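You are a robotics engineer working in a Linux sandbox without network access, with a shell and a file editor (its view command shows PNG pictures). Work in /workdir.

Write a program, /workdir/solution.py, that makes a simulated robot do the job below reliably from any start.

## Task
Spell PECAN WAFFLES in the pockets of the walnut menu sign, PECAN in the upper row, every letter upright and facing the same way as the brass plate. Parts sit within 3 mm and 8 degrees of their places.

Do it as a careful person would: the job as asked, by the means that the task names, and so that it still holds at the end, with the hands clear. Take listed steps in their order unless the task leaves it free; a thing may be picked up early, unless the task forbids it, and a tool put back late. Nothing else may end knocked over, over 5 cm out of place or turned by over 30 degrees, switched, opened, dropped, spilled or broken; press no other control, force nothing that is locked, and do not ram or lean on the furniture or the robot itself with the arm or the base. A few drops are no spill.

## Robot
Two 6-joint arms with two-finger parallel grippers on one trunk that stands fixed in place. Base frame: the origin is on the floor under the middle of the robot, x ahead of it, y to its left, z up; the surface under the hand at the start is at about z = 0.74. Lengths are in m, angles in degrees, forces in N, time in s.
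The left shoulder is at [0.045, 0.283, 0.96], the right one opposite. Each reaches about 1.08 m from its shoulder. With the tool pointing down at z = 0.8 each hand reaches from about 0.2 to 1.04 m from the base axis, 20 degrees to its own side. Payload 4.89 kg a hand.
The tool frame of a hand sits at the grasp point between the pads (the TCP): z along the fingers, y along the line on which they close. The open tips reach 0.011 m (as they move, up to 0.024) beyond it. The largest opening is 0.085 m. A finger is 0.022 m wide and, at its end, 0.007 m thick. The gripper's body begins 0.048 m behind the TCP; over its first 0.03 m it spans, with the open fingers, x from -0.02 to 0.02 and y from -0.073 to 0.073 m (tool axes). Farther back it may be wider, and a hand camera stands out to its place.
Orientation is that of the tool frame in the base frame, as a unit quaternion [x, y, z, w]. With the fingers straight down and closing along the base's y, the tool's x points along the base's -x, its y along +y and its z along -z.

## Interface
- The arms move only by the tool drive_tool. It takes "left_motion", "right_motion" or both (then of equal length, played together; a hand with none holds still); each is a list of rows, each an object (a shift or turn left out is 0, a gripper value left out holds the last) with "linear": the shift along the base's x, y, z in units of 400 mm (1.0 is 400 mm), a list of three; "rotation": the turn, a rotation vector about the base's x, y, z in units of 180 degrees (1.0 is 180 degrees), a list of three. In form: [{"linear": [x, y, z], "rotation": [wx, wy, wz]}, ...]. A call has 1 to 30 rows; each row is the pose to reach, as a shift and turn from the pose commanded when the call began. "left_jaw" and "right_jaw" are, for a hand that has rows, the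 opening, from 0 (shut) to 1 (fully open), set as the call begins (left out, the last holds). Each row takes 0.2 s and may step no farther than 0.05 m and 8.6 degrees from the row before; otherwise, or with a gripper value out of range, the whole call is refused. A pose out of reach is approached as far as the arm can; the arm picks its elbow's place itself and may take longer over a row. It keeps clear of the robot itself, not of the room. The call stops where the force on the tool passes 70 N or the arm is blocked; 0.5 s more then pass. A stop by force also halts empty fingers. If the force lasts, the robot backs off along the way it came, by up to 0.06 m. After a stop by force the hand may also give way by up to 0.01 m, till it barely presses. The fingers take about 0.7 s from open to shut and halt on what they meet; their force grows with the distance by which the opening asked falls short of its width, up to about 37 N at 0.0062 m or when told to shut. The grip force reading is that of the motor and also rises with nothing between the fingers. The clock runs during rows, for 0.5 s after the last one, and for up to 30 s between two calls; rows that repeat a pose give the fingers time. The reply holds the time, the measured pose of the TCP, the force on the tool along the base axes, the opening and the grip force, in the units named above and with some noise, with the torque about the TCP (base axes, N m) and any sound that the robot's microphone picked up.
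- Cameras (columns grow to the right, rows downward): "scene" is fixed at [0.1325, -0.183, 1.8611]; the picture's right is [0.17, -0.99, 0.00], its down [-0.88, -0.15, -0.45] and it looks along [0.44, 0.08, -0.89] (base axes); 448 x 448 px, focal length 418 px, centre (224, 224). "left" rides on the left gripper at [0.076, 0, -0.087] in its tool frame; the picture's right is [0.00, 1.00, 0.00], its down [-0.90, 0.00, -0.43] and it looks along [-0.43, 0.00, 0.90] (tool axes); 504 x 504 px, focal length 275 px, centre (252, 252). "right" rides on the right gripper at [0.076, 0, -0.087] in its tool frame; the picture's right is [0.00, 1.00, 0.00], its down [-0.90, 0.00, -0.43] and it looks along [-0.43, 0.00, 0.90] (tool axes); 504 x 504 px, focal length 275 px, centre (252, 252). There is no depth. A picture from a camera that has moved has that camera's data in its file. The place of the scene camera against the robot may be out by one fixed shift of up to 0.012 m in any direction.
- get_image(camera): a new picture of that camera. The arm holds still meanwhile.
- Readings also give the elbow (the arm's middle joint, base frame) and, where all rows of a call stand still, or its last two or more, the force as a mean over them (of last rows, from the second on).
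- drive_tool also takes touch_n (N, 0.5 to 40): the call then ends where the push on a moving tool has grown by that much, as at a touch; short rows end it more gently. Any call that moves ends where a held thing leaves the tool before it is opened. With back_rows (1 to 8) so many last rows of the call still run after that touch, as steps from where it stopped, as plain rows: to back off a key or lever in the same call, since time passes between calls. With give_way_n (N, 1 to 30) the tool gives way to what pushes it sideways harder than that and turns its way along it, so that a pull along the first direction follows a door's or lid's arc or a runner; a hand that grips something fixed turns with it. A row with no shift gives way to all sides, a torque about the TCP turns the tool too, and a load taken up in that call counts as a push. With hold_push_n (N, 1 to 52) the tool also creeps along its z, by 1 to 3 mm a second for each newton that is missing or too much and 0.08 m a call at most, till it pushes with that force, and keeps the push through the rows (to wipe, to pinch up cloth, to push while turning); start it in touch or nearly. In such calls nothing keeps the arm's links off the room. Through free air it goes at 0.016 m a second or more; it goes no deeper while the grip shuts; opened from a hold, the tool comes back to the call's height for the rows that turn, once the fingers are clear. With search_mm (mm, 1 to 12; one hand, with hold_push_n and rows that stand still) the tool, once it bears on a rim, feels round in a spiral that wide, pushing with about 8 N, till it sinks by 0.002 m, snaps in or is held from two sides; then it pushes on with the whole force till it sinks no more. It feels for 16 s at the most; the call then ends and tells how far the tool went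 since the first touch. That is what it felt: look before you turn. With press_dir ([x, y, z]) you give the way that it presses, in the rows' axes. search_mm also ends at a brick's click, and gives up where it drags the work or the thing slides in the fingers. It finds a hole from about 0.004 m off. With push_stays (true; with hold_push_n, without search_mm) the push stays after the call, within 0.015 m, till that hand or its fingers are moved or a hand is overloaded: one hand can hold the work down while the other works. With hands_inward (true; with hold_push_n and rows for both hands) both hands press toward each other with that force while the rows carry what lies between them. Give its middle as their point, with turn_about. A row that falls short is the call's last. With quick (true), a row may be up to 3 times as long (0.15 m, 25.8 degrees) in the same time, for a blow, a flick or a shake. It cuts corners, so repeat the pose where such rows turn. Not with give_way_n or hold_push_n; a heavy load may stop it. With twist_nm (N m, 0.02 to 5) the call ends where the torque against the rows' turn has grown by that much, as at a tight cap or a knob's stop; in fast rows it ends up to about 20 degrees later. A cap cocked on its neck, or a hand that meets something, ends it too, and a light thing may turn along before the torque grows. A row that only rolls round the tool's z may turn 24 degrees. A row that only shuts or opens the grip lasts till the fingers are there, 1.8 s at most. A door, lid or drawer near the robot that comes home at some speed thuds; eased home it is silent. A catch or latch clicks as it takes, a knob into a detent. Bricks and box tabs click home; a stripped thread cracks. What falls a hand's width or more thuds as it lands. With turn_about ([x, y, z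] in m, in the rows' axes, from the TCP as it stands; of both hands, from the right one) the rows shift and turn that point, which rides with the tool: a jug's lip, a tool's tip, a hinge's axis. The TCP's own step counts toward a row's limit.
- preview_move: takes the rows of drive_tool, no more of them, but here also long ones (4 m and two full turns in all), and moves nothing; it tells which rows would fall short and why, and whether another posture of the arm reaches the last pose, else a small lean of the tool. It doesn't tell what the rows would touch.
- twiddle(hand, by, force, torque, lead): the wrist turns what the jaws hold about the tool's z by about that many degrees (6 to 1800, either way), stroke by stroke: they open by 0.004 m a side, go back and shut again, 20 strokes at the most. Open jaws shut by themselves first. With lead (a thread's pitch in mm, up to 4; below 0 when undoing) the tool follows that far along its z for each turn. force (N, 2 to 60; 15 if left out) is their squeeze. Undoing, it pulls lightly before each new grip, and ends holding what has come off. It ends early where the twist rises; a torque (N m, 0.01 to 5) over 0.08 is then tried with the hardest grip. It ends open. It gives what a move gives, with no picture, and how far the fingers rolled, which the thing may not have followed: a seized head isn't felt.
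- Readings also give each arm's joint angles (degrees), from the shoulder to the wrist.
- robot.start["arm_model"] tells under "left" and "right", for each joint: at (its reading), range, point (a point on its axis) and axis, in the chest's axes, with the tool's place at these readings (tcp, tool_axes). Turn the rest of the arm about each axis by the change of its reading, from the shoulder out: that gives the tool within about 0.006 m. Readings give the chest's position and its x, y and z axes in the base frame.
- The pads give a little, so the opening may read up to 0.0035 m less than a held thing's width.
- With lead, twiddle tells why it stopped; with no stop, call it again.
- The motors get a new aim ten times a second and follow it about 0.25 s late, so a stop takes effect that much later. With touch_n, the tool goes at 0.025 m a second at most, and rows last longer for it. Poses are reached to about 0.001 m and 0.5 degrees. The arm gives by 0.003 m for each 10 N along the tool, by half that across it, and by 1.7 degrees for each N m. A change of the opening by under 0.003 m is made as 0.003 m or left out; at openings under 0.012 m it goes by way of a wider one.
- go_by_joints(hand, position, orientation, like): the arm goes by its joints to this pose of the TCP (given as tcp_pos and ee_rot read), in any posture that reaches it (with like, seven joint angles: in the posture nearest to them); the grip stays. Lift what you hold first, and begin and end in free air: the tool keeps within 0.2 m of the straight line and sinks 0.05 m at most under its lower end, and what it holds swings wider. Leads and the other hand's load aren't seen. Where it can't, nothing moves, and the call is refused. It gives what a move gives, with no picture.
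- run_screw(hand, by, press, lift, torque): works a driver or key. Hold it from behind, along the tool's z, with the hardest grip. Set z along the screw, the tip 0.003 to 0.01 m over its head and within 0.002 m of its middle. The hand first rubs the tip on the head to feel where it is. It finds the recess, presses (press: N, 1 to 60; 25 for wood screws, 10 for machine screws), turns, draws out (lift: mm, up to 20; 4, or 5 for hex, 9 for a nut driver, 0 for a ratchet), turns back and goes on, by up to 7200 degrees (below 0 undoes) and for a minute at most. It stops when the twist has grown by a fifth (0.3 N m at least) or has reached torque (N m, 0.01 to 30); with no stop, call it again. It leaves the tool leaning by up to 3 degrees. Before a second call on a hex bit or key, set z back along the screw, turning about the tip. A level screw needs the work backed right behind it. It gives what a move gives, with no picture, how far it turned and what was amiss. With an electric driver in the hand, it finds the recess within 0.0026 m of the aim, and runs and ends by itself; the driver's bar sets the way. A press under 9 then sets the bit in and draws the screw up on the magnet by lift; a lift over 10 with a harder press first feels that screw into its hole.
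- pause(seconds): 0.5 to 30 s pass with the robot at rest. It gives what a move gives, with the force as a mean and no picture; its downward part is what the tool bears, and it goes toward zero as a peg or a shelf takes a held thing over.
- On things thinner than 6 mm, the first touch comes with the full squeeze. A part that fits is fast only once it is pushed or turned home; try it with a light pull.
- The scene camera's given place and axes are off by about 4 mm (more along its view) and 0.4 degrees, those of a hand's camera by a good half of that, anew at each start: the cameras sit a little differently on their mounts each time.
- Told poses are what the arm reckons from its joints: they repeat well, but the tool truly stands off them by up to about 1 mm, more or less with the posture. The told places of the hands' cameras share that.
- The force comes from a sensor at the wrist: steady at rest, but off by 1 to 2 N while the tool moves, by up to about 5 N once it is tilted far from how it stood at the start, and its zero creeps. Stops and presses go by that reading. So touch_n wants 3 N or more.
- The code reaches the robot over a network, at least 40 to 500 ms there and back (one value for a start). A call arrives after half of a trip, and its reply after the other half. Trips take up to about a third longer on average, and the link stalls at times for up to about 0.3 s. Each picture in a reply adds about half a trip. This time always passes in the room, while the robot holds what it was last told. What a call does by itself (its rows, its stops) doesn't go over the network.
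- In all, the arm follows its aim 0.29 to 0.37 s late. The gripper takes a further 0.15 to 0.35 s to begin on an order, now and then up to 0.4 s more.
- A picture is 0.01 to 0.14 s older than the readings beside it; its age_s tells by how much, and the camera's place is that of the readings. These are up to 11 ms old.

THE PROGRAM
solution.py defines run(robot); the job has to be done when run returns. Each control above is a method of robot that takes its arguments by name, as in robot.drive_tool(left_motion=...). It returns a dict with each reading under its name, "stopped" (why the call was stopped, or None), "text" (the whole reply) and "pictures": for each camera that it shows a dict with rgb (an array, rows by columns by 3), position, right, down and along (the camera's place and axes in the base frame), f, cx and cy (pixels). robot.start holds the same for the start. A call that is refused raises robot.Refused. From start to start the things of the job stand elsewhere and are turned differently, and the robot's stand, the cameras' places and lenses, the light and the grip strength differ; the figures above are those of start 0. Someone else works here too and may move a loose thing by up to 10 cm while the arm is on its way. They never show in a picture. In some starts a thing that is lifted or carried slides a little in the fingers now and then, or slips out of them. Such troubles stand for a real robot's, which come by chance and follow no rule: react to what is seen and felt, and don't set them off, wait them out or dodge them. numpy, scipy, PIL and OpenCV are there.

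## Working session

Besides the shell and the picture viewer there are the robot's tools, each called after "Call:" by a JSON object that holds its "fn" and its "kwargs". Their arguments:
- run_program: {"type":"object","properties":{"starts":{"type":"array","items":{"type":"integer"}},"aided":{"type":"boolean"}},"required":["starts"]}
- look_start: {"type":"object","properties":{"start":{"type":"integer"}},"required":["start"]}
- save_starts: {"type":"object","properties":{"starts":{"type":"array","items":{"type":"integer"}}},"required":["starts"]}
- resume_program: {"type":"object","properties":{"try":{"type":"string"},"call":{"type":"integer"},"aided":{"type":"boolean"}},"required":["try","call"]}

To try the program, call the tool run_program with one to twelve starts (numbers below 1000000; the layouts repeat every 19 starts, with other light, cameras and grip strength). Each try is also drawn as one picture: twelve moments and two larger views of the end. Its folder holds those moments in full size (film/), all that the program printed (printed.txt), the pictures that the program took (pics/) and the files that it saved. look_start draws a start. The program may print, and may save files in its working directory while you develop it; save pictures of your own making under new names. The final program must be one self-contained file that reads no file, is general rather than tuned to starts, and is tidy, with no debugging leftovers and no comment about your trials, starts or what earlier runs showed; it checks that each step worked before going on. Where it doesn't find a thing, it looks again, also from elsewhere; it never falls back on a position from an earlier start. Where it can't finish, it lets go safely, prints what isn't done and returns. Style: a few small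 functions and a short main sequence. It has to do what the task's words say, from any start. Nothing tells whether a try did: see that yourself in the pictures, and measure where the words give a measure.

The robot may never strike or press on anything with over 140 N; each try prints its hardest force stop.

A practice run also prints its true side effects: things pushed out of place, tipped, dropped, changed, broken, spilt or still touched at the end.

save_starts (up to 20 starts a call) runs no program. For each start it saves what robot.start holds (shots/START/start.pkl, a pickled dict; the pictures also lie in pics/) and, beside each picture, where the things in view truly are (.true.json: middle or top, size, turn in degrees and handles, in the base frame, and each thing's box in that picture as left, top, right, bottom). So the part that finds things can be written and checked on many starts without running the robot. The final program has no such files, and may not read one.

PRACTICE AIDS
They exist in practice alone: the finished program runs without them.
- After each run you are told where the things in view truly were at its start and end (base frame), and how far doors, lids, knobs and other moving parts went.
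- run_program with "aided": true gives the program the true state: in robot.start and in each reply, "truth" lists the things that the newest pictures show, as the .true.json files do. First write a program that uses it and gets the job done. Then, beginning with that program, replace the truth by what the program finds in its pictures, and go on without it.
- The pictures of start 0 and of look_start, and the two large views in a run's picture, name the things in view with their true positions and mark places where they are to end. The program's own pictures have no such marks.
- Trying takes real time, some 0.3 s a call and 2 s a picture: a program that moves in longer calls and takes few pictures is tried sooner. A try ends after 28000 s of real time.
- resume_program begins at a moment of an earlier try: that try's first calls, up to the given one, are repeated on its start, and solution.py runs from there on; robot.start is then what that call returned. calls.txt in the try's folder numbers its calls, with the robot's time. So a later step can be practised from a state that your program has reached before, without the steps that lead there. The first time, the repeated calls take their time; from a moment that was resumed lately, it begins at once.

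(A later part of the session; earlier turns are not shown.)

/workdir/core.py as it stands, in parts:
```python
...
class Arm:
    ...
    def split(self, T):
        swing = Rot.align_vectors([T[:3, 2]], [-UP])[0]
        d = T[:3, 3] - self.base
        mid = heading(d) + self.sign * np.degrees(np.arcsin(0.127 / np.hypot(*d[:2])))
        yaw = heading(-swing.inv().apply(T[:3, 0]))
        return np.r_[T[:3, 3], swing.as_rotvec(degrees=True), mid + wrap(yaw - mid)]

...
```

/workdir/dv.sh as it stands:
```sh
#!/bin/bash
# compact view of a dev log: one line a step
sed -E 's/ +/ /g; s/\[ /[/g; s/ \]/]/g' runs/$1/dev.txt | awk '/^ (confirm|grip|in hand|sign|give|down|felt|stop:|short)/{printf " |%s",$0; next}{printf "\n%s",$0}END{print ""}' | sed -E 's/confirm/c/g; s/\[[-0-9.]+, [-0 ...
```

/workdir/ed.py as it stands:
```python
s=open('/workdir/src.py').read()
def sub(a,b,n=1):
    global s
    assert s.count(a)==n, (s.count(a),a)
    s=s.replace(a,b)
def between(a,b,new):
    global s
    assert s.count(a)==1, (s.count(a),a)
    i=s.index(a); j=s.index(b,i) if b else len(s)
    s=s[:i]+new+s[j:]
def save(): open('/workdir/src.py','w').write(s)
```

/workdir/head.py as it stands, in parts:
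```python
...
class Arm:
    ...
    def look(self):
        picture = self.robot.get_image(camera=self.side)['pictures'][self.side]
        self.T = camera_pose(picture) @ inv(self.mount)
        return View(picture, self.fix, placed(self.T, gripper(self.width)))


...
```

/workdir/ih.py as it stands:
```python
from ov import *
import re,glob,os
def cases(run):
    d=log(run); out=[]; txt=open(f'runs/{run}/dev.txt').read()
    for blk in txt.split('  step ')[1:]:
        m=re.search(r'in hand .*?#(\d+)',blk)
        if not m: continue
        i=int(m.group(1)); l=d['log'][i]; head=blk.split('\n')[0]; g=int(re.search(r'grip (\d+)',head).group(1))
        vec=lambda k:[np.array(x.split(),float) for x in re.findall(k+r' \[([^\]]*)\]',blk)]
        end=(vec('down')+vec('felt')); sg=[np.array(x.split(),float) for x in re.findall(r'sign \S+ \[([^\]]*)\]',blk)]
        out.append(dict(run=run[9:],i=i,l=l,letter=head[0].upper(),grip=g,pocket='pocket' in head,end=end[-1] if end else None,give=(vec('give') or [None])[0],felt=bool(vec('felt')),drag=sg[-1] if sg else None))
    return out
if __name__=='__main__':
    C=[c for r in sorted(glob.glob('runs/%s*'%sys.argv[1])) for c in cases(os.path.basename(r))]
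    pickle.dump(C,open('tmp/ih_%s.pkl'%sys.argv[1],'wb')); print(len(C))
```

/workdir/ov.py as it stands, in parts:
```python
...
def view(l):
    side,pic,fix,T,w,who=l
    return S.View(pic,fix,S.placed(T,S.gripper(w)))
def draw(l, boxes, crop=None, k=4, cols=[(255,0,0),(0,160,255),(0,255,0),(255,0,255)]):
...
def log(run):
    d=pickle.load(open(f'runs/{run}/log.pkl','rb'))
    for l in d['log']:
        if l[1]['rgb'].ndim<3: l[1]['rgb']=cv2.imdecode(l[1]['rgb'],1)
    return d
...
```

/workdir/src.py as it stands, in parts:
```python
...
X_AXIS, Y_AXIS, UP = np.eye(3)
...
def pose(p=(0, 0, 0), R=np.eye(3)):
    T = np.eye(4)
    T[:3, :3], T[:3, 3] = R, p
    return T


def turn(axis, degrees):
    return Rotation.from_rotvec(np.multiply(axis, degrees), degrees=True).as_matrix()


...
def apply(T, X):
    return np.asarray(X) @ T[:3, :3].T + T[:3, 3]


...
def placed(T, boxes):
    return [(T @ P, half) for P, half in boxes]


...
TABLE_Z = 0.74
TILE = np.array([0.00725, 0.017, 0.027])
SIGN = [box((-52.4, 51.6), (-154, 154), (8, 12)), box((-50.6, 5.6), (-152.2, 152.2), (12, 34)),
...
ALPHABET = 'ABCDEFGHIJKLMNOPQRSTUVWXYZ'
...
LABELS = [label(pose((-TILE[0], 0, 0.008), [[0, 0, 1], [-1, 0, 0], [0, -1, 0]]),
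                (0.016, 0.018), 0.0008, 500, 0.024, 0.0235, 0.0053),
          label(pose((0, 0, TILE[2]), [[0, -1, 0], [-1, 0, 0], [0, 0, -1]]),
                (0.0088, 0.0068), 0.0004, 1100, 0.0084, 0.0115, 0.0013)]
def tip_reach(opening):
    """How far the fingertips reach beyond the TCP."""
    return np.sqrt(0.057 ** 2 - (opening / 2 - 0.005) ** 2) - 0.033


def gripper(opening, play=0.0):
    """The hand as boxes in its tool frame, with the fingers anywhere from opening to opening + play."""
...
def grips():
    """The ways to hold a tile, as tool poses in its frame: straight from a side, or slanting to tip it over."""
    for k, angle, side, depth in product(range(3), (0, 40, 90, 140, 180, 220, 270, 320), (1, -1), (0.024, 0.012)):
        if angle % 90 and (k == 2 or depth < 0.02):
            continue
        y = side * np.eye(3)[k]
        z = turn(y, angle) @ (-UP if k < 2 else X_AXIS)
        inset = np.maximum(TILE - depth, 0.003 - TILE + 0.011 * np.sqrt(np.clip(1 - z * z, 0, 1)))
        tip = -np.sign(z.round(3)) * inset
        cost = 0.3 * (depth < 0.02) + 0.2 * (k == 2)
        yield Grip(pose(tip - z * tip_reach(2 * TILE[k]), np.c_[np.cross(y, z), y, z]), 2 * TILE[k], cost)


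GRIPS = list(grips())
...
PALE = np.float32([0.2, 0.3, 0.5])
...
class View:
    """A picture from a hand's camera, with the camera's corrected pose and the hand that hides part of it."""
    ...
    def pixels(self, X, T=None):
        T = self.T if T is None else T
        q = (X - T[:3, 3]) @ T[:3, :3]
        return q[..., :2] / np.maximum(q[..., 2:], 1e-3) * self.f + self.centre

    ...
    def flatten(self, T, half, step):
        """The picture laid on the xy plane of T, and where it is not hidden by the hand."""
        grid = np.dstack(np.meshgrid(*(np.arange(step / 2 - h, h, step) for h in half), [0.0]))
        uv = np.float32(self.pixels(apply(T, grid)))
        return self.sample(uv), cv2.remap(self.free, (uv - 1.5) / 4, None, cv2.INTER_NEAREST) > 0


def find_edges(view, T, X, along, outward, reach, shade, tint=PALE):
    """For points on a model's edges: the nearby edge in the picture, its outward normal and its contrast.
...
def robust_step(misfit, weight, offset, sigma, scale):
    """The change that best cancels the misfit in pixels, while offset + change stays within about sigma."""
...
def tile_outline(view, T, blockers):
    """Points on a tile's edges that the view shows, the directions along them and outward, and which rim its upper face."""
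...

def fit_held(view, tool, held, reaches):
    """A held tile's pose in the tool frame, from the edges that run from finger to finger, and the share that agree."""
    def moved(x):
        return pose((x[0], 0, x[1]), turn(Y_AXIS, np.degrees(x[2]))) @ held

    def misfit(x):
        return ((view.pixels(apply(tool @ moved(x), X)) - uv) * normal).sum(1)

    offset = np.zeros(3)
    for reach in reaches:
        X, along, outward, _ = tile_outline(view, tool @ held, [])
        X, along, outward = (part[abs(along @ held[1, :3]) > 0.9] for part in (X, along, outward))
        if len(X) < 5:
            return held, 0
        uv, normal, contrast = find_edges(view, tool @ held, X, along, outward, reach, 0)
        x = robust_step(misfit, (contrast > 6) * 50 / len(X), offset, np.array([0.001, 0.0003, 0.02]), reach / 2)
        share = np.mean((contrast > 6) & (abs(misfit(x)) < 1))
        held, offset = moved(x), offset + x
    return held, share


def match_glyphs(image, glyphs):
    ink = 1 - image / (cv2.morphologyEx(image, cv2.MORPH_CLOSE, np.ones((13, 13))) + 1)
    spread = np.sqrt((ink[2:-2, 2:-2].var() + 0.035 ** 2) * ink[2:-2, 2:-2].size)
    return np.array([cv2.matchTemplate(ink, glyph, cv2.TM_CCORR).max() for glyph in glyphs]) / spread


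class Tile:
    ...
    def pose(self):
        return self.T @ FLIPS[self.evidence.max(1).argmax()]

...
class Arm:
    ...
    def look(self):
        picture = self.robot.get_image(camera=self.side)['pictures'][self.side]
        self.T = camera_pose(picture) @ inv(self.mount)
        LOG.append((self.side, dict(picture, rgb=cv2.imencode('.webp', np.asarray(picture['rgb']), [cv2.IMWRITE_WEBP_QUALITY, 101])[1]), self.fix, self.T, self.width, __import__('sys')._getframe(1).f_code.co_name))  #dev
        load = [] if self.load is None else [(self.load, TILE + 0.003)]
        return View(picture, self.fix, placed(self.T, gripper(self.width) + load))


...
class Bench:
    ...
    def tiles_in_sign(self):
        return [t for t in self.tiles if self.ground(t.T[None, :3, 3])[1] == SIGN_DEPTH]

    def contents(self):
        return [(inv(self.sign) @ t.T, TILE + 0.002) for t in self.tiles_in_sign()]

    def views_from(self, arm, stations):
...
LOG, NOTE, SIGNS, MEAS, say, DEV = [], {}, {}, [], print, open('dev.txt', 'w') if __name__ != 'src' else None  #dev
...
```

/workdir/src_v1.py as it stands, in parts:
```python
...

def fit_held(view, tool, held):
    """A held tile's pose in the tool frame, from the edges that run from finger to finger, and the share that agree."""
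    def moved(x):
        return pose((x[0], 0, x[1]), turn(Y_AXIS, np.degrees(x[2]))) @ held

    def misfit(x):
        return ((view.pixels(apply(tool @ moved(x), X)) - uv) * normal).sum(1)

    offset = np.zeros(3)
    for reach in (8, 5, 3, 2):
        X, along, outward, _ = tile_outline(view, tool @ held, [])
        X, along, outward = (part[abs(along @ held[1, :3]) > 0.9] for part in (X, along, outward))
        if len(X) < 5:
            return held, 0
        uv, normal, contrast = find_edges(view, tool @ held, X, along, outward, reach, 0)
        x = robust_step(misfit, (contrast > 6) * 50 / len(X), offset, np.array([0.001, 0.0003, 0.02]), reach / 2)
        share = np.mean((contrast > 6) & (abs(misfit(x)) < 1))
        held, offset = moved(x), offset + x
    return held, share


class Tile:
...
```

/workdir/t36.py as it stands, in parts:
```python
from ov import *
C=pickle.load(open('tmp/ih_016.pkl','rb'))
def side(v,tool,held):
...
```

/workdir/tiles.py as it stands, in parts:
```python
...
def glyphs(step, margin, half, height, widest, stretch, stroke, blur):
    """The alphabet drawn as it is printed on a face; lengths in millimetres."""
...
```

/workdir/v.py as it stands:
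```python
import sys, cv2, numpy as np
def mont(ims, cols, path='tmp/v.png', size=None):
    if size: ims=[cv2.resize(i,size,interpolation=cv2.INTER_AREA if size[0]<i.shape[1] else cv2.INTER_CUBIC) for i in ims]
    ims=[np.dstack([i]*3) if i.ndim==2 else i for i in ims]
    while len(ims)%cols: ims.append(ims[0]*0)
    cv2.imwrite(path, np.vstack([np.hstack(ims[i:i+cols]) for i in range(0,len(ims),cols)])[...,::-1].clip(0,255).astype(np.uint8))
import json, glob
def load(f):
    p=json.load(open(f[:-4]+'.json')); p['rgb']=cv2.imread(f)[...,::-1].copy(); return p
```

```bash
cd /workdir; cat > e.py <<'E'
from ed import *
sub("TILE = np.array([0.00725, 0.017, 0.027])","TILE, RELIEF = np.array([0.0071, 0.017, 0.027]), 0.0012")
sub("""        tip = -np.sign(z.round(3)) * inset
""","""        relief = RELIEF * (k == 0)
        tip, width = -np.sign(z.round(3)) * inset - relief / 2 * X_AXIS, 2 * TILE[k] + relief
""")
sub("tip_reach(2 * TILE[k]), np.c_[np.cross(y, z), y, z]), 2 * TILE[k], cost)","tip_reach(width), np.c_[np.cross(y, z), y, z]), width, cost)")
save()
E
python3 e.py; cat > t37.py <<'E'
from ov import *
from src import *
import time,builtins
print=builtins.print
C=pickle.load(open('tmp/ih_016.pkl','rb'))
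def fit(view,tool,held,sig):
    def moved(x):
        return pose((x[0], 0, x[1]), turn(Y_AXIS, np.degrees(x[2]))) @ held
    def misfit(x):
        return ((view.pixels(apply(tool @ moved(x), X)) - uv) * normal).sum(1)
    X, along, outward, _ = tile_outline(view, tool @ held, [])
    X, along, outward = (part[abs(along @ held[1, :3]) > 0.9] for part in (X, along, outward))
    offset=np.zeros(3)
    for reach in (3,2):
        uv, normal, contrast = find_edges(view, tool @ held, X, along, outward, reach, 0)
        x = robust_step(misfit, (contrast > 6) * 50 / len(X), offset, np.array(sig), reach / 2)
        share = np.mean(np.minimum(contrast/15,1) * np.exp(-misfit(x)**2/2))
        held, offset = moved(x), offset + x
    return held, share
def glyph(view,T,letter):
    L=LABELS[1]; im,seen=view.flatten(T@L.T,L.half,L.step)
    return match_glyphs(im[...,1],[L.glyphs[ALPHABET.index(letter)]])[0]
for c in C:
    v=view(c['l']); tool=c['l'][3]; nom=inv(GRIPS[c['grip']].T); t=time.time()
    F=[fit(v,tool,pose((x,0,z))@nom,(.002,.002,.05)) for x in np.arange(-.008,.0081,.002) for z in (0,.003,.006,.009)]
    R=[]
    for h,sh in F:
        D=h@inv(nom); p=apply(D,[0,0,.012])-[0,0,.012]; a=np.degrees(np.arctan2(D[0,2],D[0,0])); g=glyph(v,tool@h,c['letter']) if c['pocket'] else 0
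        if not any(abs(p[0]-r[3])<.001 and abs(p[2]-r[4])<.0015 and abs(a-r[5])<1 for r in R): R.append((sh+.5*g,sh,g,p[0],p[2],a))
    R.sort(reverse=True)
    f=lambda r:'%.2f/%.2f(%.1f,%.1f,%.1f°)'%(r[1],r[2],r[3]*1e3,r[4]*1e3,r[5])
    c['best']=R[0]
    if np.hypot(*R[0][3:5])>.0012 or abs(R[0][5])>1.5 or R[0][0]-R[1][0]<.15: print(c['run'],c['i'],c['letter'],c['grip'],*map(f,R[:2]),'end',None if c['end'] is None else (-c['end']@tool[:3,:3]).round(1))
for g in ((0,2),(24,26)):
    B=np.array([c['best'] for c in C if c['grip'] in g]); print(g,len(B),np.percentile(B*[1,1,1,1e3,1e3,1],[10,50,90],axis=0).round(2))
print(time.time()-t)
E
python3 t37.py
```

```text
39 27 W 2 0.90/0.69(-1.1,1.9,-0.6°) 0.73/0.54(-2.0,3.7,-0.2°) end [-0.9 -2.   1.4]
39 31 A 24 0.88/0.00(-1.0,0.7,-0.3°) 0.87/0.00(-2.0,2.1,0.1°) end [ 0.  -0.7  0.1]
39 39 F 0 0.91/0.85(-1.8,-0.4,0.9°) 0.78/0.77(-0.3,-1.7,-0.7°) end [0.1 0.6 0.5]
39 43 F 0 0.96/0.73(1.0,-1.3,-0.4°) 0.80/0.84(-0.6,0.0,1.3°) end [0.5 0.  0.5]
39 47 L 2 0.96/0.88(3.7,1.2,0.2°) 0.62/0.92(0.0,5.2,-3.4°) end [ 4.  -1.9 -0.3]
39 51 E 0 0.92/0.92(1.2,-1.7,-0.5°) 0.56/0.93(-0.9,-0.2,1.9°) end [ 0.3  1.2 -0.1]
39 55 S 2 0.95/0.91(-1.6,1.8,0.8°) 0.69/0.90(1.7,-1.5,0.8°) end [ 0.4 -1.3 -0.3]
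39 70 P 22 0.99/0.00(-1.3,1.9,2.1°) 0.99/0.00(-0.4,-0.1,-0.2°) end [-0.1 -0.3  0.5]
39 74 P 24 0.93/0.90(-3.2,3.7,1.7°) 0.92/0.88(-2.9,3.7,3.0°) end [0.8 0.2 0.3]
39 82 C 0 0.81/0.92(1.0,-2.5,-0.4°) 0.75/0.93(-1.3,-0.5,1.1°) end [-0.   0.8  0.3]
39 87 A 47 0.99/0.00(1.5,3.5,1.4°) 0.98/0.00(-0.2,5.0,4.6°) end [1.  0.1 1.2]
39 91 A 0 0.97/0.87(1.5,-2.3,-0.2°) 0.82/0.87(-0.2,-0.9,1.6°) end [-0.1  0.3 -0.3]
39 95 N 2 0.98/0.90(-1.7,1.4,0.5°) 0.86/0.89(1.1,-3.8,-0.8°) end [ 0.1 -0.2  0. ]
40 27 W 2 0.97/0.68(-1.4,1.2,0.2°) 0.87/0.68(1.8,-2.0,2.5°) end [-0.2  2.6 -0.2]
40 31 A 0 0.90/0.89(-0.1,0.4,0.7°) 0.76/0.88(1.2,-0.8,-0.5°) end [-0.3  0.5  0.2]
40 35 F 0 0.86/0.85(-4.8,2.2,3.3°) 0.85/0.86(-2.3,0.2,0.6°) end [-0.   2.   3.8]
40 39 F 0 0.79/0.88(-1.2,0.7,0.5°) 0.45/0.83(-5.8,5.4,-3.0°) end [0.5 0.9 0.7]
40 43 L 2 0.95/0.94(2.0,6.0,-1.8°) 0.82/0.94(4.6,3.4,0.8°) end [ 3.5 -2.8  3.9]
40 47 E 0 0.99/0.93(-0.5,3.4,-0.7°) 0.72/0.80(-4.7,7.0,3.9°) end [-0.2  2.3  4.3]
40 55 P 2 0.87/0.90(-0.7,0.8,0.9°) 0.79/0.90(0.8,-0.5,-0.3°) end [ 0.5 -1.2 -0.1]
40 64 C 47 0.90/0.00(0.3,6.3,0.2°) 0.90/0.00(-1.0,7.7,2.2°) end [ 2.3 -0.6  2.8]
40 72 A 0 0.83/0.88(0.9,-0.6,-0.2°) 0.79/0.88(-0.1,0.4,0.9°) end [0.5 0.7 0.1]
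40 76 N 0 0.83/0.91(-0.2,0.6,-0.2°) 0.79/0.80(-3.8,3.4,3.8°) end [0.1 1.2 0.3]
42 31 A 0 0.91/0.88(0.3,0.7,0.4°) 0.82/0.76(-2.6,3.2,3.3°) end [-0.3  0.2  0.4]
42 39 F 0 0.85/0.82(0.9,-1.6,-0.5°) 0.83/0.86(-0.3,-0.6,0.8°) end [-0.1  0.2 -0.4]
42 43 L 2 0.98/0.95(-1.5,0.5,0.9°) 0.68/0.94(-6.2,5.2,-2.7°) end [-0.5  0.1 -0.3]
42 47 E 0 0.93/0.91(0.9,-0.9,-0.5°) 0.80/0.86(-0.1,0.9,-0.0°) end [ 1.6  3.9 -0.2]
42 69 C 47 0.95/0.00(-0.3,1.9,0.6°) 0.95/0.00(-1.0,2.6,1.7°) end [0.5 0.  0.3]
42 77 A 2 0.98/0.89(0.2,1.1,0.9°) 0.91/0.92(3.3,-4.4,-0.4°) end [ 0.5 -1.2 -0.2]
42 81 N 46 0.97/0.00(-0.9,2.6,1.7°) 0.97/0.00(1.3,0.6,-1.5°) end [1.1 0.7 1. ]
42 85 N 0 0.82/0.90(1.0,-1.0,-0.7°) 0.76/0.90(0.1,0.7,-0.4°) end [0.2 0.3 0.4]
43 35 F 0 0.83/0.86(-0.8,9.1,1.2°) 0.78/0.82(0.2,8.1,0.1°) end None
46 27 W 2 0.99/0.65(-1.2,1.1,0.6°) 0.85/0.66(2.7,-2.8,3.3°) end [-0.1  3.6  0.1]
46 31 A 0 0.89/0.89(0.0,0.0,0.6°) 0.80/0.78(-1.1,2.8,0.6°) end [-0.   0.2  0.5]
46 39 F 2 0.73/0.78(-3.3,5.1,2.6°) 0.62/0.82(-5.6,5.7,-2.2°) end [ 0.2 -0.9 -0.3]
46 43 L 2 0.93/0.95(-0.5,1.3,1.2°) 0.66/0.94(-7.4,8.1,-4.5°) end [ 0.1  0.1 -0.1]
46 51 S 2 0.93/0.95(0.3,1.2,1.0°) 0.94/0.48(-4.1,9.2,3.1°) end [ 0.  -0.3 -0. ]
46 55 P 24 0.77/0.90(-1.9,2.8,2.8°) 0.75/0.92(1.1,-0.5,0.7°) end [-1.1 -0.  -0. ]
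46 59 E 2 0.97/0.94(-0.6,0.8,1.2°) 0.91/0.93(1.2,-2.5,0.4°) end [ 0.4 -0.7  0.3]
46 63 C 20 0.77/0.00(0.1,-0.5,-0.5°) 0.73/0.00(-0.2,-0.7,1.1°) end [-0.3 -0.2  0.3]
46 67 C 23 0.99/0.00(-1.0,2.3,2.0°) 0.99/0.00(-0.0,0.2,-0.3°) end [ 1.3  0.2 -0. ]
46 71 C 2 0.99/0.95(-1.1,1.3,0.9°) 0.64/0.93(-3.1,3.4,-0.9°) end [-0.1 -0.3  0.1]
46 75 A 0 0.82/0.90(0.1,-1.7,-0.4°) 0.83/0.89(-1.2,-0.5,0.9°) end [ 0.6  1.2 -0.2]
46 79 N 32 0.80/0.00(-0.7,-0.5,2.2°) 0.76/0.00(-1.8,2.3,-1.7°) end [-0.2  0.4  1.2]
46 83 N 46 0.90/0.00(-2.7,3.7,3.1°) 0.87/0.00(0.2,0.9,-0.6°) end [ 0.8 -0.1  0.4]
47 35 F 0 0.92/0.87(-1.1,-0.4,0.5°) 0.83/0.81(0.1,-1.4,-0.7°) end [0.1 0.  0.1]
47 47 E 0 0.90/0.00(-0.1,0.2,-0.5°) 0.78/0.00(-3.9,7.1,1.2°) end [0.4 0.5 0. ]
47 51 E 0 0.95/0.89(-0.6,0.7,-0.4°) 0.84/0.89(-4.0,3.1,3.7°) end [-0.   1.2  0.5]
47 59 P 2 0.96/0.92(-1.2,1.0,0.9°) 0.92/0.92(0.1,-0.0,-0.4°) end [-0.3 -0.1  0.7]
47 71 A 46 0.95/0.00(-0.5,-1.5,3.1°) 0.95/0.00(-0.6,1.4,0.6°) end [1.  0.1 0.2]
47 75 A 2 0.93/0.89(0.4,-2.1,0.2°) 0.88/0.87(-1.2,0.8,1.0°) end [ 0.3 -1.5 -0.1]
49 31 A 0 0.88/0.87(-1.2,0.8,0.4°) 0.82/0.89(-0.1,-0.0,-0.7°) end [-0.2  1.3  0.2]
49 35 F 2 0.98/0.86(-0.4,1.5,0.7°) 0.90/0.86(0.8,0.5,-0.5°) end [ 0.1 -1.2  0.3]
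49 55 P 6 0.99/0.00(3.8,-3.3,2.1°) 0.99/0.00(0.6,0.3,-0.5°) end [0.3 0.2 0.1]
49 59 P 23 0.98/0.00(-1.0,2.7,1.4°) 0.98/0.00(0.0,0.6,-0.9°) end [ 0.4 -0.5  1.2]
49 67 E 0 0.98/0.92(-1.2,0.3,0.5°) 0.69/0.91(-3.8,2.8,-1.4°) end [ 0.5  1.2 -0.2]
49 76 A 46 0.99/0.00(-0.4,2.0,0.3°) 0.99/0.00(0.3,1.3,-0.8°) end [ 0.9 -0.4  1. ]
49 80 A 2 0.85/0.90(-0.5,1.9,1.3°) 0.82/0.88(1.0,0.5,-0.3°) end [-0.3 -0.3  0.4]
53 29 W 0 0.99/0.68(-1.6,1.2,0.9°) 0.70/0.65(-5.8,5.6,-2.2°) end [-0.6  0.2 -0.5]
53 33 A 0 0.92/0.89(0.3,0.7,0.9°) 0.78/0.90(1.7,-0.5,-0.5°) end [-0.4 -0.1  0.2]
53 37 F 0 0.92/0.87(-0.4,0.3,1.0°) 0.86/0.77(1.1,-1.0,-0.5°) end [ 0.2  0.6 -0.3]
53 41 F 0 0.83/0.85(-3.0,2.0,3.7°) 0.85/0.80(0.5,-0.7,-0.5°) end [ 0.7  0.3 -0.3]
53 51 L 2 0.97/0.89(1.8,1.9,0.7°) 0.79/0.89(3.7,-1.7,-0.2°) end [-0.2 -0.1 -0.7]
53 59 E 0 0.97/0.90(-0.7,1.3,-0.4°) 0.83/0.91(2.1,-1.7,1.7°) end [ 0.2  0.4 -0.8]
53 63 S 0 0.97/0.94(-0.7,1.0,-0.4°) 0.74/0.93(-4.7,4.2,4.0°) end [-0.1  1.1 -0.9]
53 84 P 2 0.85/0.00(4.3,-2.6,-1.2°) 0.85/0.00(2.0,1.8,-0.3°) end [ 0.6  0.5 -0.2]
53 88 P 24 0.80/0.92(-0.4,1.7,-0.3°) 0.76/0.91(-1.5,3.3,0.3°) end [ 0.  -0.1  0.2]
53 100 A 23 0.99/0.00(-0.9,2.2,2.1°) 0.99/0.00(0.1,0.2,-0.2°) end [0.3 0.1 0.7]
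53 104 A 2 0.97/0.85(-2.3,2.6,0.4°) 0.86/0.87(-0.5,-0.7,-0.4°) end [-0.  -0.8  0.1]
(0, 2) 87 [[ 1.26  0.83  0.69 -1.46 -0.95 -0.49]
 [ 1.37  0.95  0.89 -0.46  0.38  0.45]
 [ 1.45  0.99  0.94  0.96  1.91  1.07]]
(24, 26) 4 [[ 0.98  0.78  0.27 -2.82  1.   -0.33]
 [ 1.24  0.84  0.9  -1.43  2.26  0.72]
 [ 1.34  0.91  0.92 -0.57  3.41  2.46]]
0.05022573471069336
```

```bash
cd /workdir && cat > t38.py <<'E'
from ov import *
from src import *
import time,builtins
print=builtins.print
C=pickle.load(open('tmp/ih_016.pkl','rb'))
def slide(view, tool, held, pen, floor):
    X, along, _, _ = tile_outline(view, tool @ held, [])
    X = apply(held, X[abs(along @ held[1, :3]) > 0.9])
    shifts = np.mgrid[-40:41, 0:1, -12:57].reshape(3, -1).T * 0.00025
    slope = np.sqrt(np.square(cv2.Sobel(view.rgb, -1, 0, 1)) @ PALE) / 4
    ridge = slope / (cv2.dilate(slope, np.ones((7, 1))) + floor)
    score = cv2.remap(ridge, np.float32(view.pixels(apply(tool, X + shifts[:, None]))), None, cv2.INTER_CUBIC).mean(1)
    k=(score - pen * np.sqrt(norm(shifts, axis=1)*1e3)).argmax()
    return shifts[k], score[k], score[norm(shifts,axis=1).argmin()]
for pen,floor in ((.04,4),(.06,4),(.06,8),(.08,4)):
  print('\n',pen,floor)
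  for c in C:
    v=view(c['l']); tool=c['l'][3]; nom=inv(GRIPS[c['grip']].T); t=time.time()
    s,a,b=slide(v,tool,nom,pen,floor)
    if norm(s)>.0009: print(c['run'],c['i'],c['letter']+str(c['grip']),'(%.1f,%.1f) %.2f/%.2f'%(s[0]*1e3,s[2]*1e3,a,b),end=' | ')
E
python3 t38.py
```

```text
 0.04 4
39 27 W2 (-1.5,2.0) 0.83/0.46 | 39 31 A24 (-1.2,1.2) 0.79/0.72 | 39 35 A2 (-1.0,-0.2) 0.94/0.21 | 39 39 F0 (-1.2,-1.0) 0.79/0.09 | 39 43 F0 (1.0,-1.2) 0.84/0.75 | 39 47 L2 (4.0,0.8) 0.91/0.26 | 39 51 E0 (0.8,-1.0) 0.83/0.77 | 39 55 S2 (-0.8,0.8) 0.80/0.71 | 39 74 P24 (5.8,9.5) 0.76/0.57 | 39 78 E0 (0.0,-1.0) 0.73/0.60 | 39 82 C0 (0.8,-2.3) 0.79/0.48 | 39 87 A47 (2.8,2.3) 0.91/0.21 | 39 91 A0 (1.5,-2.3) 0.89/0.72 | 39 95 N2 (-1.2,0.5) 0.80/0.50 | 40 27 W2 (-1.2,1.0) 0.86/0.51 | 40 35 F0 (-1.8,-0.5) 0.80/0.07 | 40 43 L2 (-2.0,14.0) 0.83/0.28 | 40 47 E0 (-0.8,3.8) 0.82/0.37 | 40 59 E0 (0.2,-1.2) 0.77/0.50 | 40 64 C47 (0.8,5.8) 0.90/0.27 | 42 27 W2 (1.0,0.2) 0.87/0.12 | 42 35 F0 (0.0,-1.0) 0.81/0.56 | 42 39 F0 (0.2,-1.0) 0.80/0.62 | 42 43 L2 (0.5,-3.0) 0.80/0.26 | 42 47 E0 (1.0,-1.2) 0.81/0.69 | 42 59 E0 (0.8,-0.5) 0.70/0.62 | 42 69 C47 (0.2,1.2) 0.94/0.22 | 42 77 A2 (0.5,0.8) 0.77/0.21 | 42 81 N46 (0.2,1.5) 0.91/0.44 | 43 35 F0 (0.5,7.8) 0.80/0.34 | 46 35 F2 (0.8,-0.5) 0.75/0.53 | 46 43 L2 (1.8,-3.0) 0.77/0.57 | 46 51 S2 (1.0,0.2) 0.68/0.10 | 46 55 P24 (1.8,-1.2) 0.75/0.34 | 46 59 E2 (1.5,-3.0) 0.86/0.61 | 46 75 A0 (-0.2,-1.5) 0.79/0.24 | 46 79 N32 (-1.0,0.8) 0.74/0.52 | 46 83 N46 (-0.5,1.5) 0.80/0.44 | 46 91 N2 (1.0,-1.0) 0.87/0.66 | 47 35 F0 (-0.8,-0.8) 0.86/0.23 | 47 39 F0 (-1.0,-0.2) 0.83/0.26 | 47 47 E0 (-0.5,1.0) 0.77/0.67 | 47 51 E0 (-0.8,1.0) 0.86/0.78 | 47 63 E0 (-0.5,-1.0) 0.86/0.30 | 47 71 A46 (-0.2,1.0) 0.91/0.63 | 47 75 A2 (0.5,-2.3) 0.89/0.55 | 49 31 A0 (-1.0,0.5) 0.85/0.65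 | 49 35 F2 (-0.2,1.0) 0.77/0.57 | 49 43 L0 (-0.8,0.8) 0.87/0.75 | 49 47 E0 (-1.2,0.0) 0.83/0.13 | 49 59 P23 (-0.2,1.2) 0.96/0.56 | 49 67 E0 (-1.0,0.0) 0.86/0.34 | 49 76 A46 (-0.2,1.8) 0.98/0.53 | 49 80 A2 (0.8,0.5) 0.73/0.33 | 49 91 N0 (0.2,1.0) 0.92/0.30 | 53 29 W0 (-1.2,0.8) 0.77/0.57 | 53 33 A0 (1.0,0.0) 0.76/0.35 | 53 51 L2 (2.0,1.8) 0.80/0.22 | 53 55 E0 (-0.8,0.5) 0.78/0.63 | 53 59 E0 (-0.8,1.2) 0.91/0.71 | 53 63 S0 (-0.8,1.0) 0.88/0.78 | 53 84 P2 (2.0,1.8) 0.88/0.18 | 53 88 P24 (-0.5,2.0) 0.78/0.57 | 53 96 C2 (0.5,0.8) 0.83/0.40 | 
 0.06 4
39 27 W2 (-1.5,2.0) 0.83/0.46 | 39 35 A2 (-1.0,-0.2) 0.94/0.21 | 39 39 F0 (-1.2,-1.0) 0.79/0.09 | 39 47 L2 (3.8,1.2) 0.91/0.26 | 39 55 S2 (-0.8,0.8) 0.80/0.71 | 39 74 P24 (-1.5,1.8) 0.66/0.57 | 39 78 E0 (0.0,-1.0) 0.73/0.60 | 39 82 C0 (0.8,-2.3) 0.79/0.48 | 39 87 A47 (2.8,2.3) 0.91/0.21 | 39 91 A0 (1.2,-2.0) 0.89/0.72 | 39 95 N2 (-1.2,0.5) 0.80/0.50 | 40 27 W2 (-1.0,0.5) 0.85/0.51 | 40 35 F0 (-1.8,-0.5) 0.80/0.07 | 40 43 L2 (-2.0,14.0) 0.83/0.28 | 40 47 E0 (-0.8,3.8) 0.82/0.37 | 40 59 E0 (0.2,-1.2) 0.77/0.50 | 40 64 C47 (0.8,5.8) 0.90/0.27 | 42 27 W2 (1.0,0.2) 0.87/0.12 | 42 35 F0 (0.0,-1.0) 0.81/0.56 | 42 39 F0 (0.2,-1.0) 0.80/0.62 | 42 43 L2 (0.5,-3.0) 0.80/0.26 | 42 47 E0 (1.0,-1.2) 0.81/0.69 | 42 69 C47 (0.2,1.2) 0.94/0.22 | 42 77 A2 (0.5,0.8) 0.77/0.21 | 42 81 N46 (0.2,1.5) 0.91/0.44 | 43 35 F0 (0.5,7.8) 0.80/0.34 | 46 43 L2 (1.8,-3.0) 0.77/0.57 | 46 51 S2 (1.0,0.2) 0.68/0.10 | 46 55 P24 (1.8,-1.2) 0.75/0.34 | 46 59 E2 (1.2,-2.5) 0.85/0.61 | 46 75 A0 (-0.2,-1.5) 0.79/0.24 | 46 79 N32 (-0.8,0.5) 0.73/0.52 | 46 83 N46 (-0.5,1.5) 0.80/0.44 | 46 91 N2 (1.0,-1.0) 0.87/0.66 | 47 35 F0 (-0.8,-0.8) 0.86/0.23 | 47 39 F0 (-1.0,-0.2) 0.83/0.26 | 47 47 E0 (-0.5,1.0) 0.77/0.67 | 47 51 E0 (-0.8,1.0) 0.86/0.78 | 47 63 E0 (-0.5,-1.0) 0.86/0.30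 | 47 71 A46 (-0.2,1.0) 0.91/0.63 | 47 75 A2 (0.5,-2.3) 0.89/0.55 | 49 31 A0 (-1.0,0.5) 0.85/0.65 | 49 43 L0 (-0.8,0.8) 0.87/0.75 | 49 47 E0 (-1.2,0.0) 0.83/0.13 | 49 59 P23 (-0.2,1.2) 0.96/0.56 | 49 76 A46 (-0.2,1.8) 0.98/0.53 | 49 80 A2 (0.8,0.5) 0.73/0.33 | 49 91 N0 (0.2,1.0) 0.92/0.30 | 53 29 W0 (-1.2,0.8) 0.77/0.57 | 53 33 A0 (1.0,0.0) 0.76/0.35 | 53 51 L2 (2.0,1.8) 0.80/0.22 | 53 55 E0 (-0.8,0.5) 0.78/0.63 | 53 59 E0 (-0.8,1.2) 0.91/0.71 | 53 63 S0 (-0.8,1.0) 0.88/0.78 | 53 84 P2 (2.0,1.8) 0.88/0.18 | 53 88 P24 (-0.5,2.0) 0.78/0.57 | 53 96 C2 (0.5,0.8) 0.83/0.40 | 
 0.06 8
39 27 W2 (-1.5,2.0) 0.76/0.43 | 39 35 A2 (-1.0,-0.2) 0.88/0.19 | 39 39 F0 (-1.0,-1.2) 0.74/0.08 | 39 47 L2 (3.8,1.2) 0.86/0.18 | 39 78 E0 (0.0,-1.0) 0.69/0.56 | 39 82 C0 (0.8,-2.3) 0.73/0.44 | 39 87 A47 (2.8,2.3) 0.85/0.15 | 39 91 A0 (1.2,-2.0) 0.80/0.65 | 39 95 N2 (-1.2,0.5) 0.76/0.47 | 40 27 W2 (-1.0,0.5) 0.76/0.46 | 40 35 F0 (-1.8,-0.5) 0.76/0.06 | 40 43 L2 (-2.0,14.0) 0.74/0.20 | 40 47 E0 (-0.8,3.8) 0.74/0.33 | 40 59 E0 (0.2,-1.2) 0.73/0.48 | 40 64 C47 (0.8,5.8) 0.82/0.19 | 42 27 W2 (1.0,0.2) 0.81/0.11 | 42 35 F0 (0.0,-1.0) 0.76/0.53 | 42 39 F0 (0.2,-1.0) 0.76/0.57 | 42 43 L2 (0.5,-3.0) 0.76/0.25 | 42 47 E0 (1.0,-1.2) 0.75/0.64 | 42 59 E0 (0.8,-0.5) 0.67/0.59 | 42 69 C47 (0.2,1.2) 0.88/0.21 | 42 77 A2 (0.5,0.8) 0.73/0.20 | 42 81 N46 (0.2,1.5) 0.86/0.42 | 43 35 F0 (0.5,7.8) 0.75/0.28 | 46 43 L2 (1.8,-3.0) 0.72/0.52 | 46 51 S2 (1.0,0.2) 0.63/0.09 | 46 55 P24 (1.8,-1.2) 0.68/0.30 | 46 59 E2 (1.2,-2.5) 0.78/0.57 | 46 75 A0 (-0.2,-1.5) 0.73/0.22 | 46 79 N32 (-1.0,0.8) 0.68/0.47 | 46 83 N46 (-0.2,1.2) 0.75/0.41 | 46 91 N2 (1.0,-1.0) 0.81/0.61 | 47 35 F0 (-0.8,-0.8) 0.81/0.22 | 47 39 F0 (-1.0,-0.2) 0.77/0.23 | 47 51 E0 (-0.8,1.0) 0.79/0.71 | 47 63 E0 (-0.5,-1.0) 0.83/0.28 | 47 71 A46 (-0.2,1.0) 0.85/0.58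 | 47 75 A2 (0.5,-2.3) 0.85/0.52 | 49 31 A0 (-1.0,0.5) 0.81/0.61 | 49 43 L0 (-0.8,0.8) 0.81/0.69 | 49 47 E0 (-1.2,0.0) 0.78/0.12 | 49 59 P23 (-0.2,1.2) 0.92/0.53 | 49 76 A46 (-0.2,1.8) 0.94/0.51 | 49 80 A2 (0.8,0.5) 0.68/0.28 | 49 91 N0 (0.2,1.0) 0.85/0.28 | 53 29 W0 (-1.2,0.8) 0.74/0.55 | 53 33 A0 (1.0,0.0) 0.72/0.33 | 53 51 L2 (2.3,1.5) 0.75/0.16 | 53 55 E0 (-0.8,0.5) 0.70/0.57 | 53 59 E0 (-0.8,1.2) 0.84/0.65 | 53 63 S0 (-0.8,1.0) 0.81/0.72 | 53 84 P2 (2.0,1.8) 0.78/0.15 | 53 88 P24 (-0.5,2.0) 0.69/0.50 | 53 96 C2 (0.5,0.8) 0.74/0.35 | 
 0.08 4
39 27 W2 (-1.5,2.0) 0.83/0.46 | 39 35 A2 (-1.0,-0.2) 0.94/0.21 | 39 39 F0 (-1.2,-1.0) 0.79/0.09 | 39 47 L2 (3.8,1.2) 0.91/0.26 | 39 78 E0 (0.0,-1.0) 0.73/0.60 | 39 82 C0 (0.5,-1.8) 0.78/0.48 | 39 87 A47 (2.8,2.3) 0.91/0.21 | 39 91 A0 (1.2,-2.0) 0.89/0.72 | 39 95 N2 (-1.2,0.5) 0.80/0.50 | 40 27 W2 (-1.0,0.5) 0.85/0.51 | 40 35 F0 (-1.8,-0.5) 0.80/0.07 | 40 43 L2 (-2.0,14.0) 0.83/0.28 | 40 47 E0 (-0.8,3.8) 0.82/0.37 | 40 59 E0 (0.2,-1.2) 0.77/0.50 | 40 64 C47 (3.0,0.0) 0.85/0.27 | 42 27 W2 (1.0,0.2) 0.87/0.12 | 42 35 F0 (0.0,-1.0) 0.81/0.56 | 42 39 F0 (0.2,-1.0) 0.80/0.62 | 42 43 L2 (0.5,-3.0) 0.80/0.26 | 42 47 E0 (1.0,-1.2) 0.81/0.69 | 42 69 C47 (0.2,1.2) 0.94/0.22 | 42 77 A2 (0.5,0.8) 0.77/0.21 | 42 81 N46 (0.2,1.5) 0.91/0.44 | 43 35 F0 (0.5,7.8) 0.80/0.34 | 46 43 L2 (1.8,-3.0) 0.77/0.57 | 46 51 S2 (1.0,0.2) 0.68/0.10 | 46 55 P24 (1.5,-1.0) 0.74/0.34 | 46 59 E2 (1.2,-2.5) 0.85/0.61 | 46 75 A0 (-0.2,-1.5) 0.79/0.24 | 46 79 N32 (-0.8,0.5) 0.73/0.52 | 46 83 N46 (-0.2,1.2) 0.80/0.44 | 46 91 N2 (1.0,-1.0) 0.87/0.66 | 47 35 F0 (-0.8,-0.8) 0.86/0.23 | 47 39 F0 (-1.0,-0.2) 0.83/0.26 | 47 63 E0 (-0.5,-1.0) 0.86/0.30 | 47 75 A2 (0.5,-2.3) 0.89/0.55 | 49 31 A0 (-1.0,0.5) 0.85/0.65 | 49 43 L0 (-0.8,0.8) 0.87/0.75 | 49 47 E0 (-1.2,0.0) 0.83/0.13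 | 49 59 P23 (-0.2,1.2) 0.96/0.56 | 49 76 A46 (-0.2,1.8) 0.98/0.53 | 49 80 A2 (0.8,0.5) 0.73/0.33 | 49 91 N0 (0.2,1.0) 0.92/0.30 | 53 29 W0 (-1.2,0.8) 0.77/0.57 | 53 33 A0 (1.0,0.0) 0.76/0.35 | 53 51 L2 (2.0,1.8) 0.80/0.22 | 53 59 E0 (-0.8,1.2) 0.91/0.71 | 53 63 S0 (-0.8,1.0) 0.88/0.78 | 53 84 P2 (2.0,1.8) 0.88/0.18 | 53 88 P24 (-0.5,2.0) 0.78/0.57 | 53 96 C2 (0.5,0.8) 0.83/0.40 | 
```

```bash
cd /workdir; cat > e.py <<'E'
from ed import *
between("def fit_held(view, tool, held, reaches):","def match_glyphs",'''def fit_held(view, tool, held):
    """An upright tile's pose in the tool frame, from the edges that run from finger to finger; None if it has slid."""
    def moved(x):
        return pose((x[0], 0, x[1]), turn(Y_AXIS, np.degrees(x[2]))) @ held

    def misfit(x):
        return ((view.pixels(apply(tool @ moved(x), X)) - uv) * normal).sum(1)

    offset, top, rim = np.zeros(3), LABELS[1], tile_outline(view, tool @ held, [])
    X, along, outward, _ = (part[abs(rim[1] @ held[1, :3]) > 0.9] for part in rim)
    for reach in (4, 3, 2):
        uv, normal, contrast = find_edges(view, tool @ held, X, along, outward, reach, 0)
        x = robust_step(misfit, (contrast > 6) * 30 / len(X), offset, np.array([0.001, 0.0003, 0.01]), reach / 2)
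        share = np.mean((contrast > 6) & (abs(misfit(x)) < 1.5))
        held, offset = moved(x), offset + x
    image, _ = view.flatten(tool @ held @ top.T, top.half, top.step)
    print('     in hand %.2f/%.2f' % (share, match_glyphs(image[..., 1], top.glyphs).max()), np.round(offset * [1e3, 1e3, 57], 1), '#%d' % (len(LOG) - 1))  #dev
    return held if share > 0.45 and match_glyphs(image[..., 1], top.glyphs).max() > 0.55 else None


''')
sub("""        load = [] if self.load is None else [(self.load, TILE + 0.003)]
        return View(picture, self.fix, placed(self.T, gripper(self.width) + load))""","""        return View(picture, self.fix, placed(self.T, gripper(self.width)))""")
sub("""        return [(inv(self.sign) @ t.T, TILE + 0.002) for t in self.tiles_in_sign()]
""","""        \"\"\"The tiles in the sign and in the hands, as boxes in the sign's frame.\"\"\"
        held = [arm.T @ arm.load for arm in self.arms if arm.load is not None]
        return [(inv(self.sign) @ T, TILE + 0.0025) for T in held + [t.T for t in self.tiles_in_sign()]]
""")
save()
E
python3 e.py; cat > t39.py <<'E'
from ov import *
import io,contextlib
C=pickle.load(open('tmp/ih_016.pkl','rb')); R=[]
for c in C:
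    if not c['pocket']: continue
    v=view(c['l']); tool=c['l'][3]; nom=inv(S.GRIPS[c['grip']].T); f=io.StringIO()
    with contextlib.redirect_stdout(f): h=S.fit_held(v,tool,nom)
    t=f.getvalue().split('hand ')[1].split('#')[0]; a,b=map(float,t.split()[0].split('/'))
    if a<.7 or b<.75: print(c['run'],c['i'],c['letter'],c['grip'],t,'SLID' if h is None else '')
E
python3 t39.py
```

```text
39 27 W 2 0.93/0.73 [ 0.1  0.1 -0.8]  
39 43 F 0 1.00/0.69 [ 0.4 -0.1 -0.1]  
39 47 L 2 0.07/0.74 [1.1 0.1 0.1]  SLID
39 74 P 24 0.67/0.93 [ 0.3 -0.   0.6]  
39 82 C 0 0.57/0.89 [-0.4 -0.1  0.1]  
40 27 W 2 1.00/0.72 [-0.7  0.2 -0. ]  
40 43 L 2 0.14/0.39 [ 0.  -0.   0.3]  SLID
40 47 E 0 0.36/0.89 [0.4 0.  0.1]  SLID
42 27 W 2 1.00/0.71 [0.9 0.2 0.4]  
43 27 W 2 1.00/0.67 [-0.4 -0.2  0.4]  
43 35 F 0 0.47/-0.03 [-0.3 -0.1 -0.4]  SLID
46 27 W 2 1.00/0.69 [-0.5  0.2  0.2]  
47 27 W 0 1.00/0.68 [-0.5 -0.   0.4]  
49 27 W 2 1.00/0.71 [-0.5  0.   0.3]  
53 29 W 0 1.00/0.71 [-1.   0.1  0.6]  
```

```bash
cd /workdir && for r in 39 42 46 49 53; do echo == $r; ./dv.sh 016_start$r | sed -E 's/\| (sign|ih|grip|give|down) [^|]*//g' | awk 'NR>6' | grep -B1 -A1 '^scan' | cut -c1-200 | head -n -3; done; grep -h cal runs/016_start53/dev.txt; grep 'sign' runs/016_start53/dev.txt | awk '{printf "%s ", substr($0,index($0,"total")+6)}'; tail -n 3 runs/016_start53/calls.txt
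```

```text
== 39
 step P<(-124,-352,17) right grip 8 .014 lean 0 stop up 0 t 503.0 | c .95/0.92 [0.1 0.] 1.3 #58 | c .56/0.57 [0.2 -0.4] 0.5 #59
scan #63 O(-13,-334,41) P<(-123,-352,17) T(59,-333,69) N(-81,-254,35) R(59,-221,69) S(-29,-123,47)
 step P<(-123,-352,17) right grip 9 .014 lean 0 stop up 0 t 532.9 | c .95/0.95 [-0. 0.2] 0.2 #64 | c .69/0.67 [-0.2 -0.] 0.4 #65 | c .95/0.91 [1.3 0.1] 0.0 #67
--
== 42
 step E(57,390,69) left grip 0 .014 lean 0 pocket t 412.5 | c .90/0.95 [-0.1 -0.] 0.1 #57 | c .82/0.90 [-0. -0.2] 0.1 #58 | c .92/0.93 [-1. -0.] 0.2 #60 | c .48/0.56 [-1.2 -2.9] 0.3 #61
scan #65 a_(38,485,7) B(-15,277,41) A(-86,452,27)
 examined a_(38,485,7) | c .56/0.62 [-1.2 -1.8] 0.1 #66
--
== 46
 step N=(-173,-2,7) left grip 46 .034 lean 50 stop up 1 t 725.6 | c .96/0.96 [-0.2 -1.1] 0.1 #81 | c .83/0.83 [-0. 0.5] 0.1 #82 | c .92/0.60 [-0.2 0.2] 0.2 #84
scan #88 W(-28,123,47) A(-28,81,47) F(-27,41,47) F(-29,0,47) L(-28,-41,47) E(-27,-82,47) S(-28,-123,47) P(28,81,81) E(27,41,81) C(28,-1,81) A(28,-40,81) N(-173,-1,27)
== 49
 step N(-88,-320,36) right grip 2 .014 lean 1 pocket t 773.4 | c .82/0.83 [-0.2 0.6] 0.6 #83 | c .54/0.53 [-0. -0.3] 1.5 #84
scan #88 O(-14,-333,41) T(58,-333,69) N(-88,-319,36) R(59,-221,69) E(-28,-82,47) S(-28,-123,47)
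== 53
scan #20 B(-13,277,41) A(-12,333,41) C(-58,337,35) A(-59,427,35) F(60,277,69) E(59,333,69) E(60,389,69) F(60,221,69)
scan #26 O(-15,-332,41) L(-15,-220,41) P(-37,-465,27) W(56,-388,69) T(56,-332,69) S(56,-276,69) N(-88,-288,34) R(56,-220,69)
 step W(56,-388,69) right grip 0 .014 lean 0 pocket t 144.5 | c .92/0.84 [-0.1 0.1] 0.3 #27 | c .64/0.61 [0.2 0.5] 0.7 #28 | c .92/0.96 [0.2 0.7] 0.5 #30
--
 step L(-15,-219,41) right grip 0 .014 lean 0 pocket t 206.7 | c .92/0.84 [-0.1 0.3] 0.4 #43 | c .59/0.58 [-0.7 -0.] 0.2 #44
scan #48 O(-16,-331,41) L(-16,-219,41) P(-38,-464,27) T(56,-331,69) S(56,-275,69) N(-88,-287,34) R(56,-219,69) F(-28,41,47) F(-28,0,47)
 step L(-16,-219,41) right grip 2 .014 lean 0 pocket t 365.5 | c .92/0.86 [0.4 -0.1] 0.3 #49 | c .51/0.75 [-0.8 3.7] 0.1 #50 | c .92/0.96 [0.4 -0.9] 0.1 #52
--
 step P(-36,-467,27) right grip 46 .034 lean 40 stop up 1 t 552.1 | c .85/0.57 [-1.4 1.2] 0.1 #65
scan #69 O(-14,-334,41) P(-37,-467,27) T(58,-334,69) N(-86,-290,34)
 step P(-37,-467,27) right grip 23 .014 lean 40 stop up 1 t 575.0 | c .92/0.76 [-0.9 -0.8] 0.8 #70 | c .64/0.57 [-0.8 -0.3] 0.9 #71
scan #75 O(-15,-334,41) P(-36,-466,27) T(58,-334,69) N(-86,-290,34)
 step P(-36,-466,27) right grip 24 .034 lean 0 stop up 1 t 610.8 | c .64/0.71 [-0.4 0.4] 0.1 #76 | c .69/0.49 [0. -0.] 0.1 #77
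scan #81 O(-14,-334,41) P(-36,-467,27) T(58,-334,69) N(-86,-290,34)
 step P(-36,-467,27) right grip 2 .014 lean 0 stop up 1 t 644.0 | c .92/0.97 [-0.1 0.1] 0.5 #82 | c .59/0.76 [2.9 2.4] 0.6 #83 | c .92/0.91 [-2.3 -1.7] 0.2 #85
--
cal right 1.0 [ 0.7977 -0.0206  0.7398] 10.78 [ 1.3  2.4 -1.3]
cal left 0.98 [ 0.799  -0.0218  0.7411] 10.73 [-2.8 -1.4 -3.3]
[-1.4  0.8] #29 [-1.   0.9] #30 [ 0. -0.] #33 [0.2 0.2] #34 [-0.1  0. ] #37 [0.  0.2] #38 [-0.3  0. ] #41 [ 0.  -0.5] #42 [-1.8  1.5] #51 [-1.5  1.3] #52 [-2.3  1.7] #59 [-2.2  1.2] #60 [-2.3  1.5] #63 [-2.5  1.7] #64 [ 0.1 -0.1] #88 [0.2 0. ] #89 [-0.2  0. ] #92 [-0.4  0.1] #93 [-0.5 -0.3] #96 [-0.4  0.3] #97 [-1.1  1.4] #104 [-1.6  1.4] #105 [-1.9  1.4] #108 [-1.9  1.3] #109 [-1.2  1.4] #115 ign reads PECAN WAFFLES. 443 1006.0 s drive_tool
444 1007.7 s drive_tool
445 1009.2 s drive_tool
```

```bash
cd /workdir && cat > t35.py <<'E'
from ov import *
ims=[]
for r,I in ((39,(59,)),(42,(61,)),(46,(84,)),(49,(84,)),(53,(44,50,65,71,77,83))):
    d=log('016_start%d'%r)
    for i in I:
        l=d['log'][i]; T=d['note'][i][0]; c=np.clip(view(l).pixels(T[None,:3,3])[0].astype(int)-(50,60),0,384)
        ims+=[draw(l,[(T,S.TILE)],(*c,100,120),3)]
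mont(ims,5)
E
python3 t35.py
```

```text
(no output)
```

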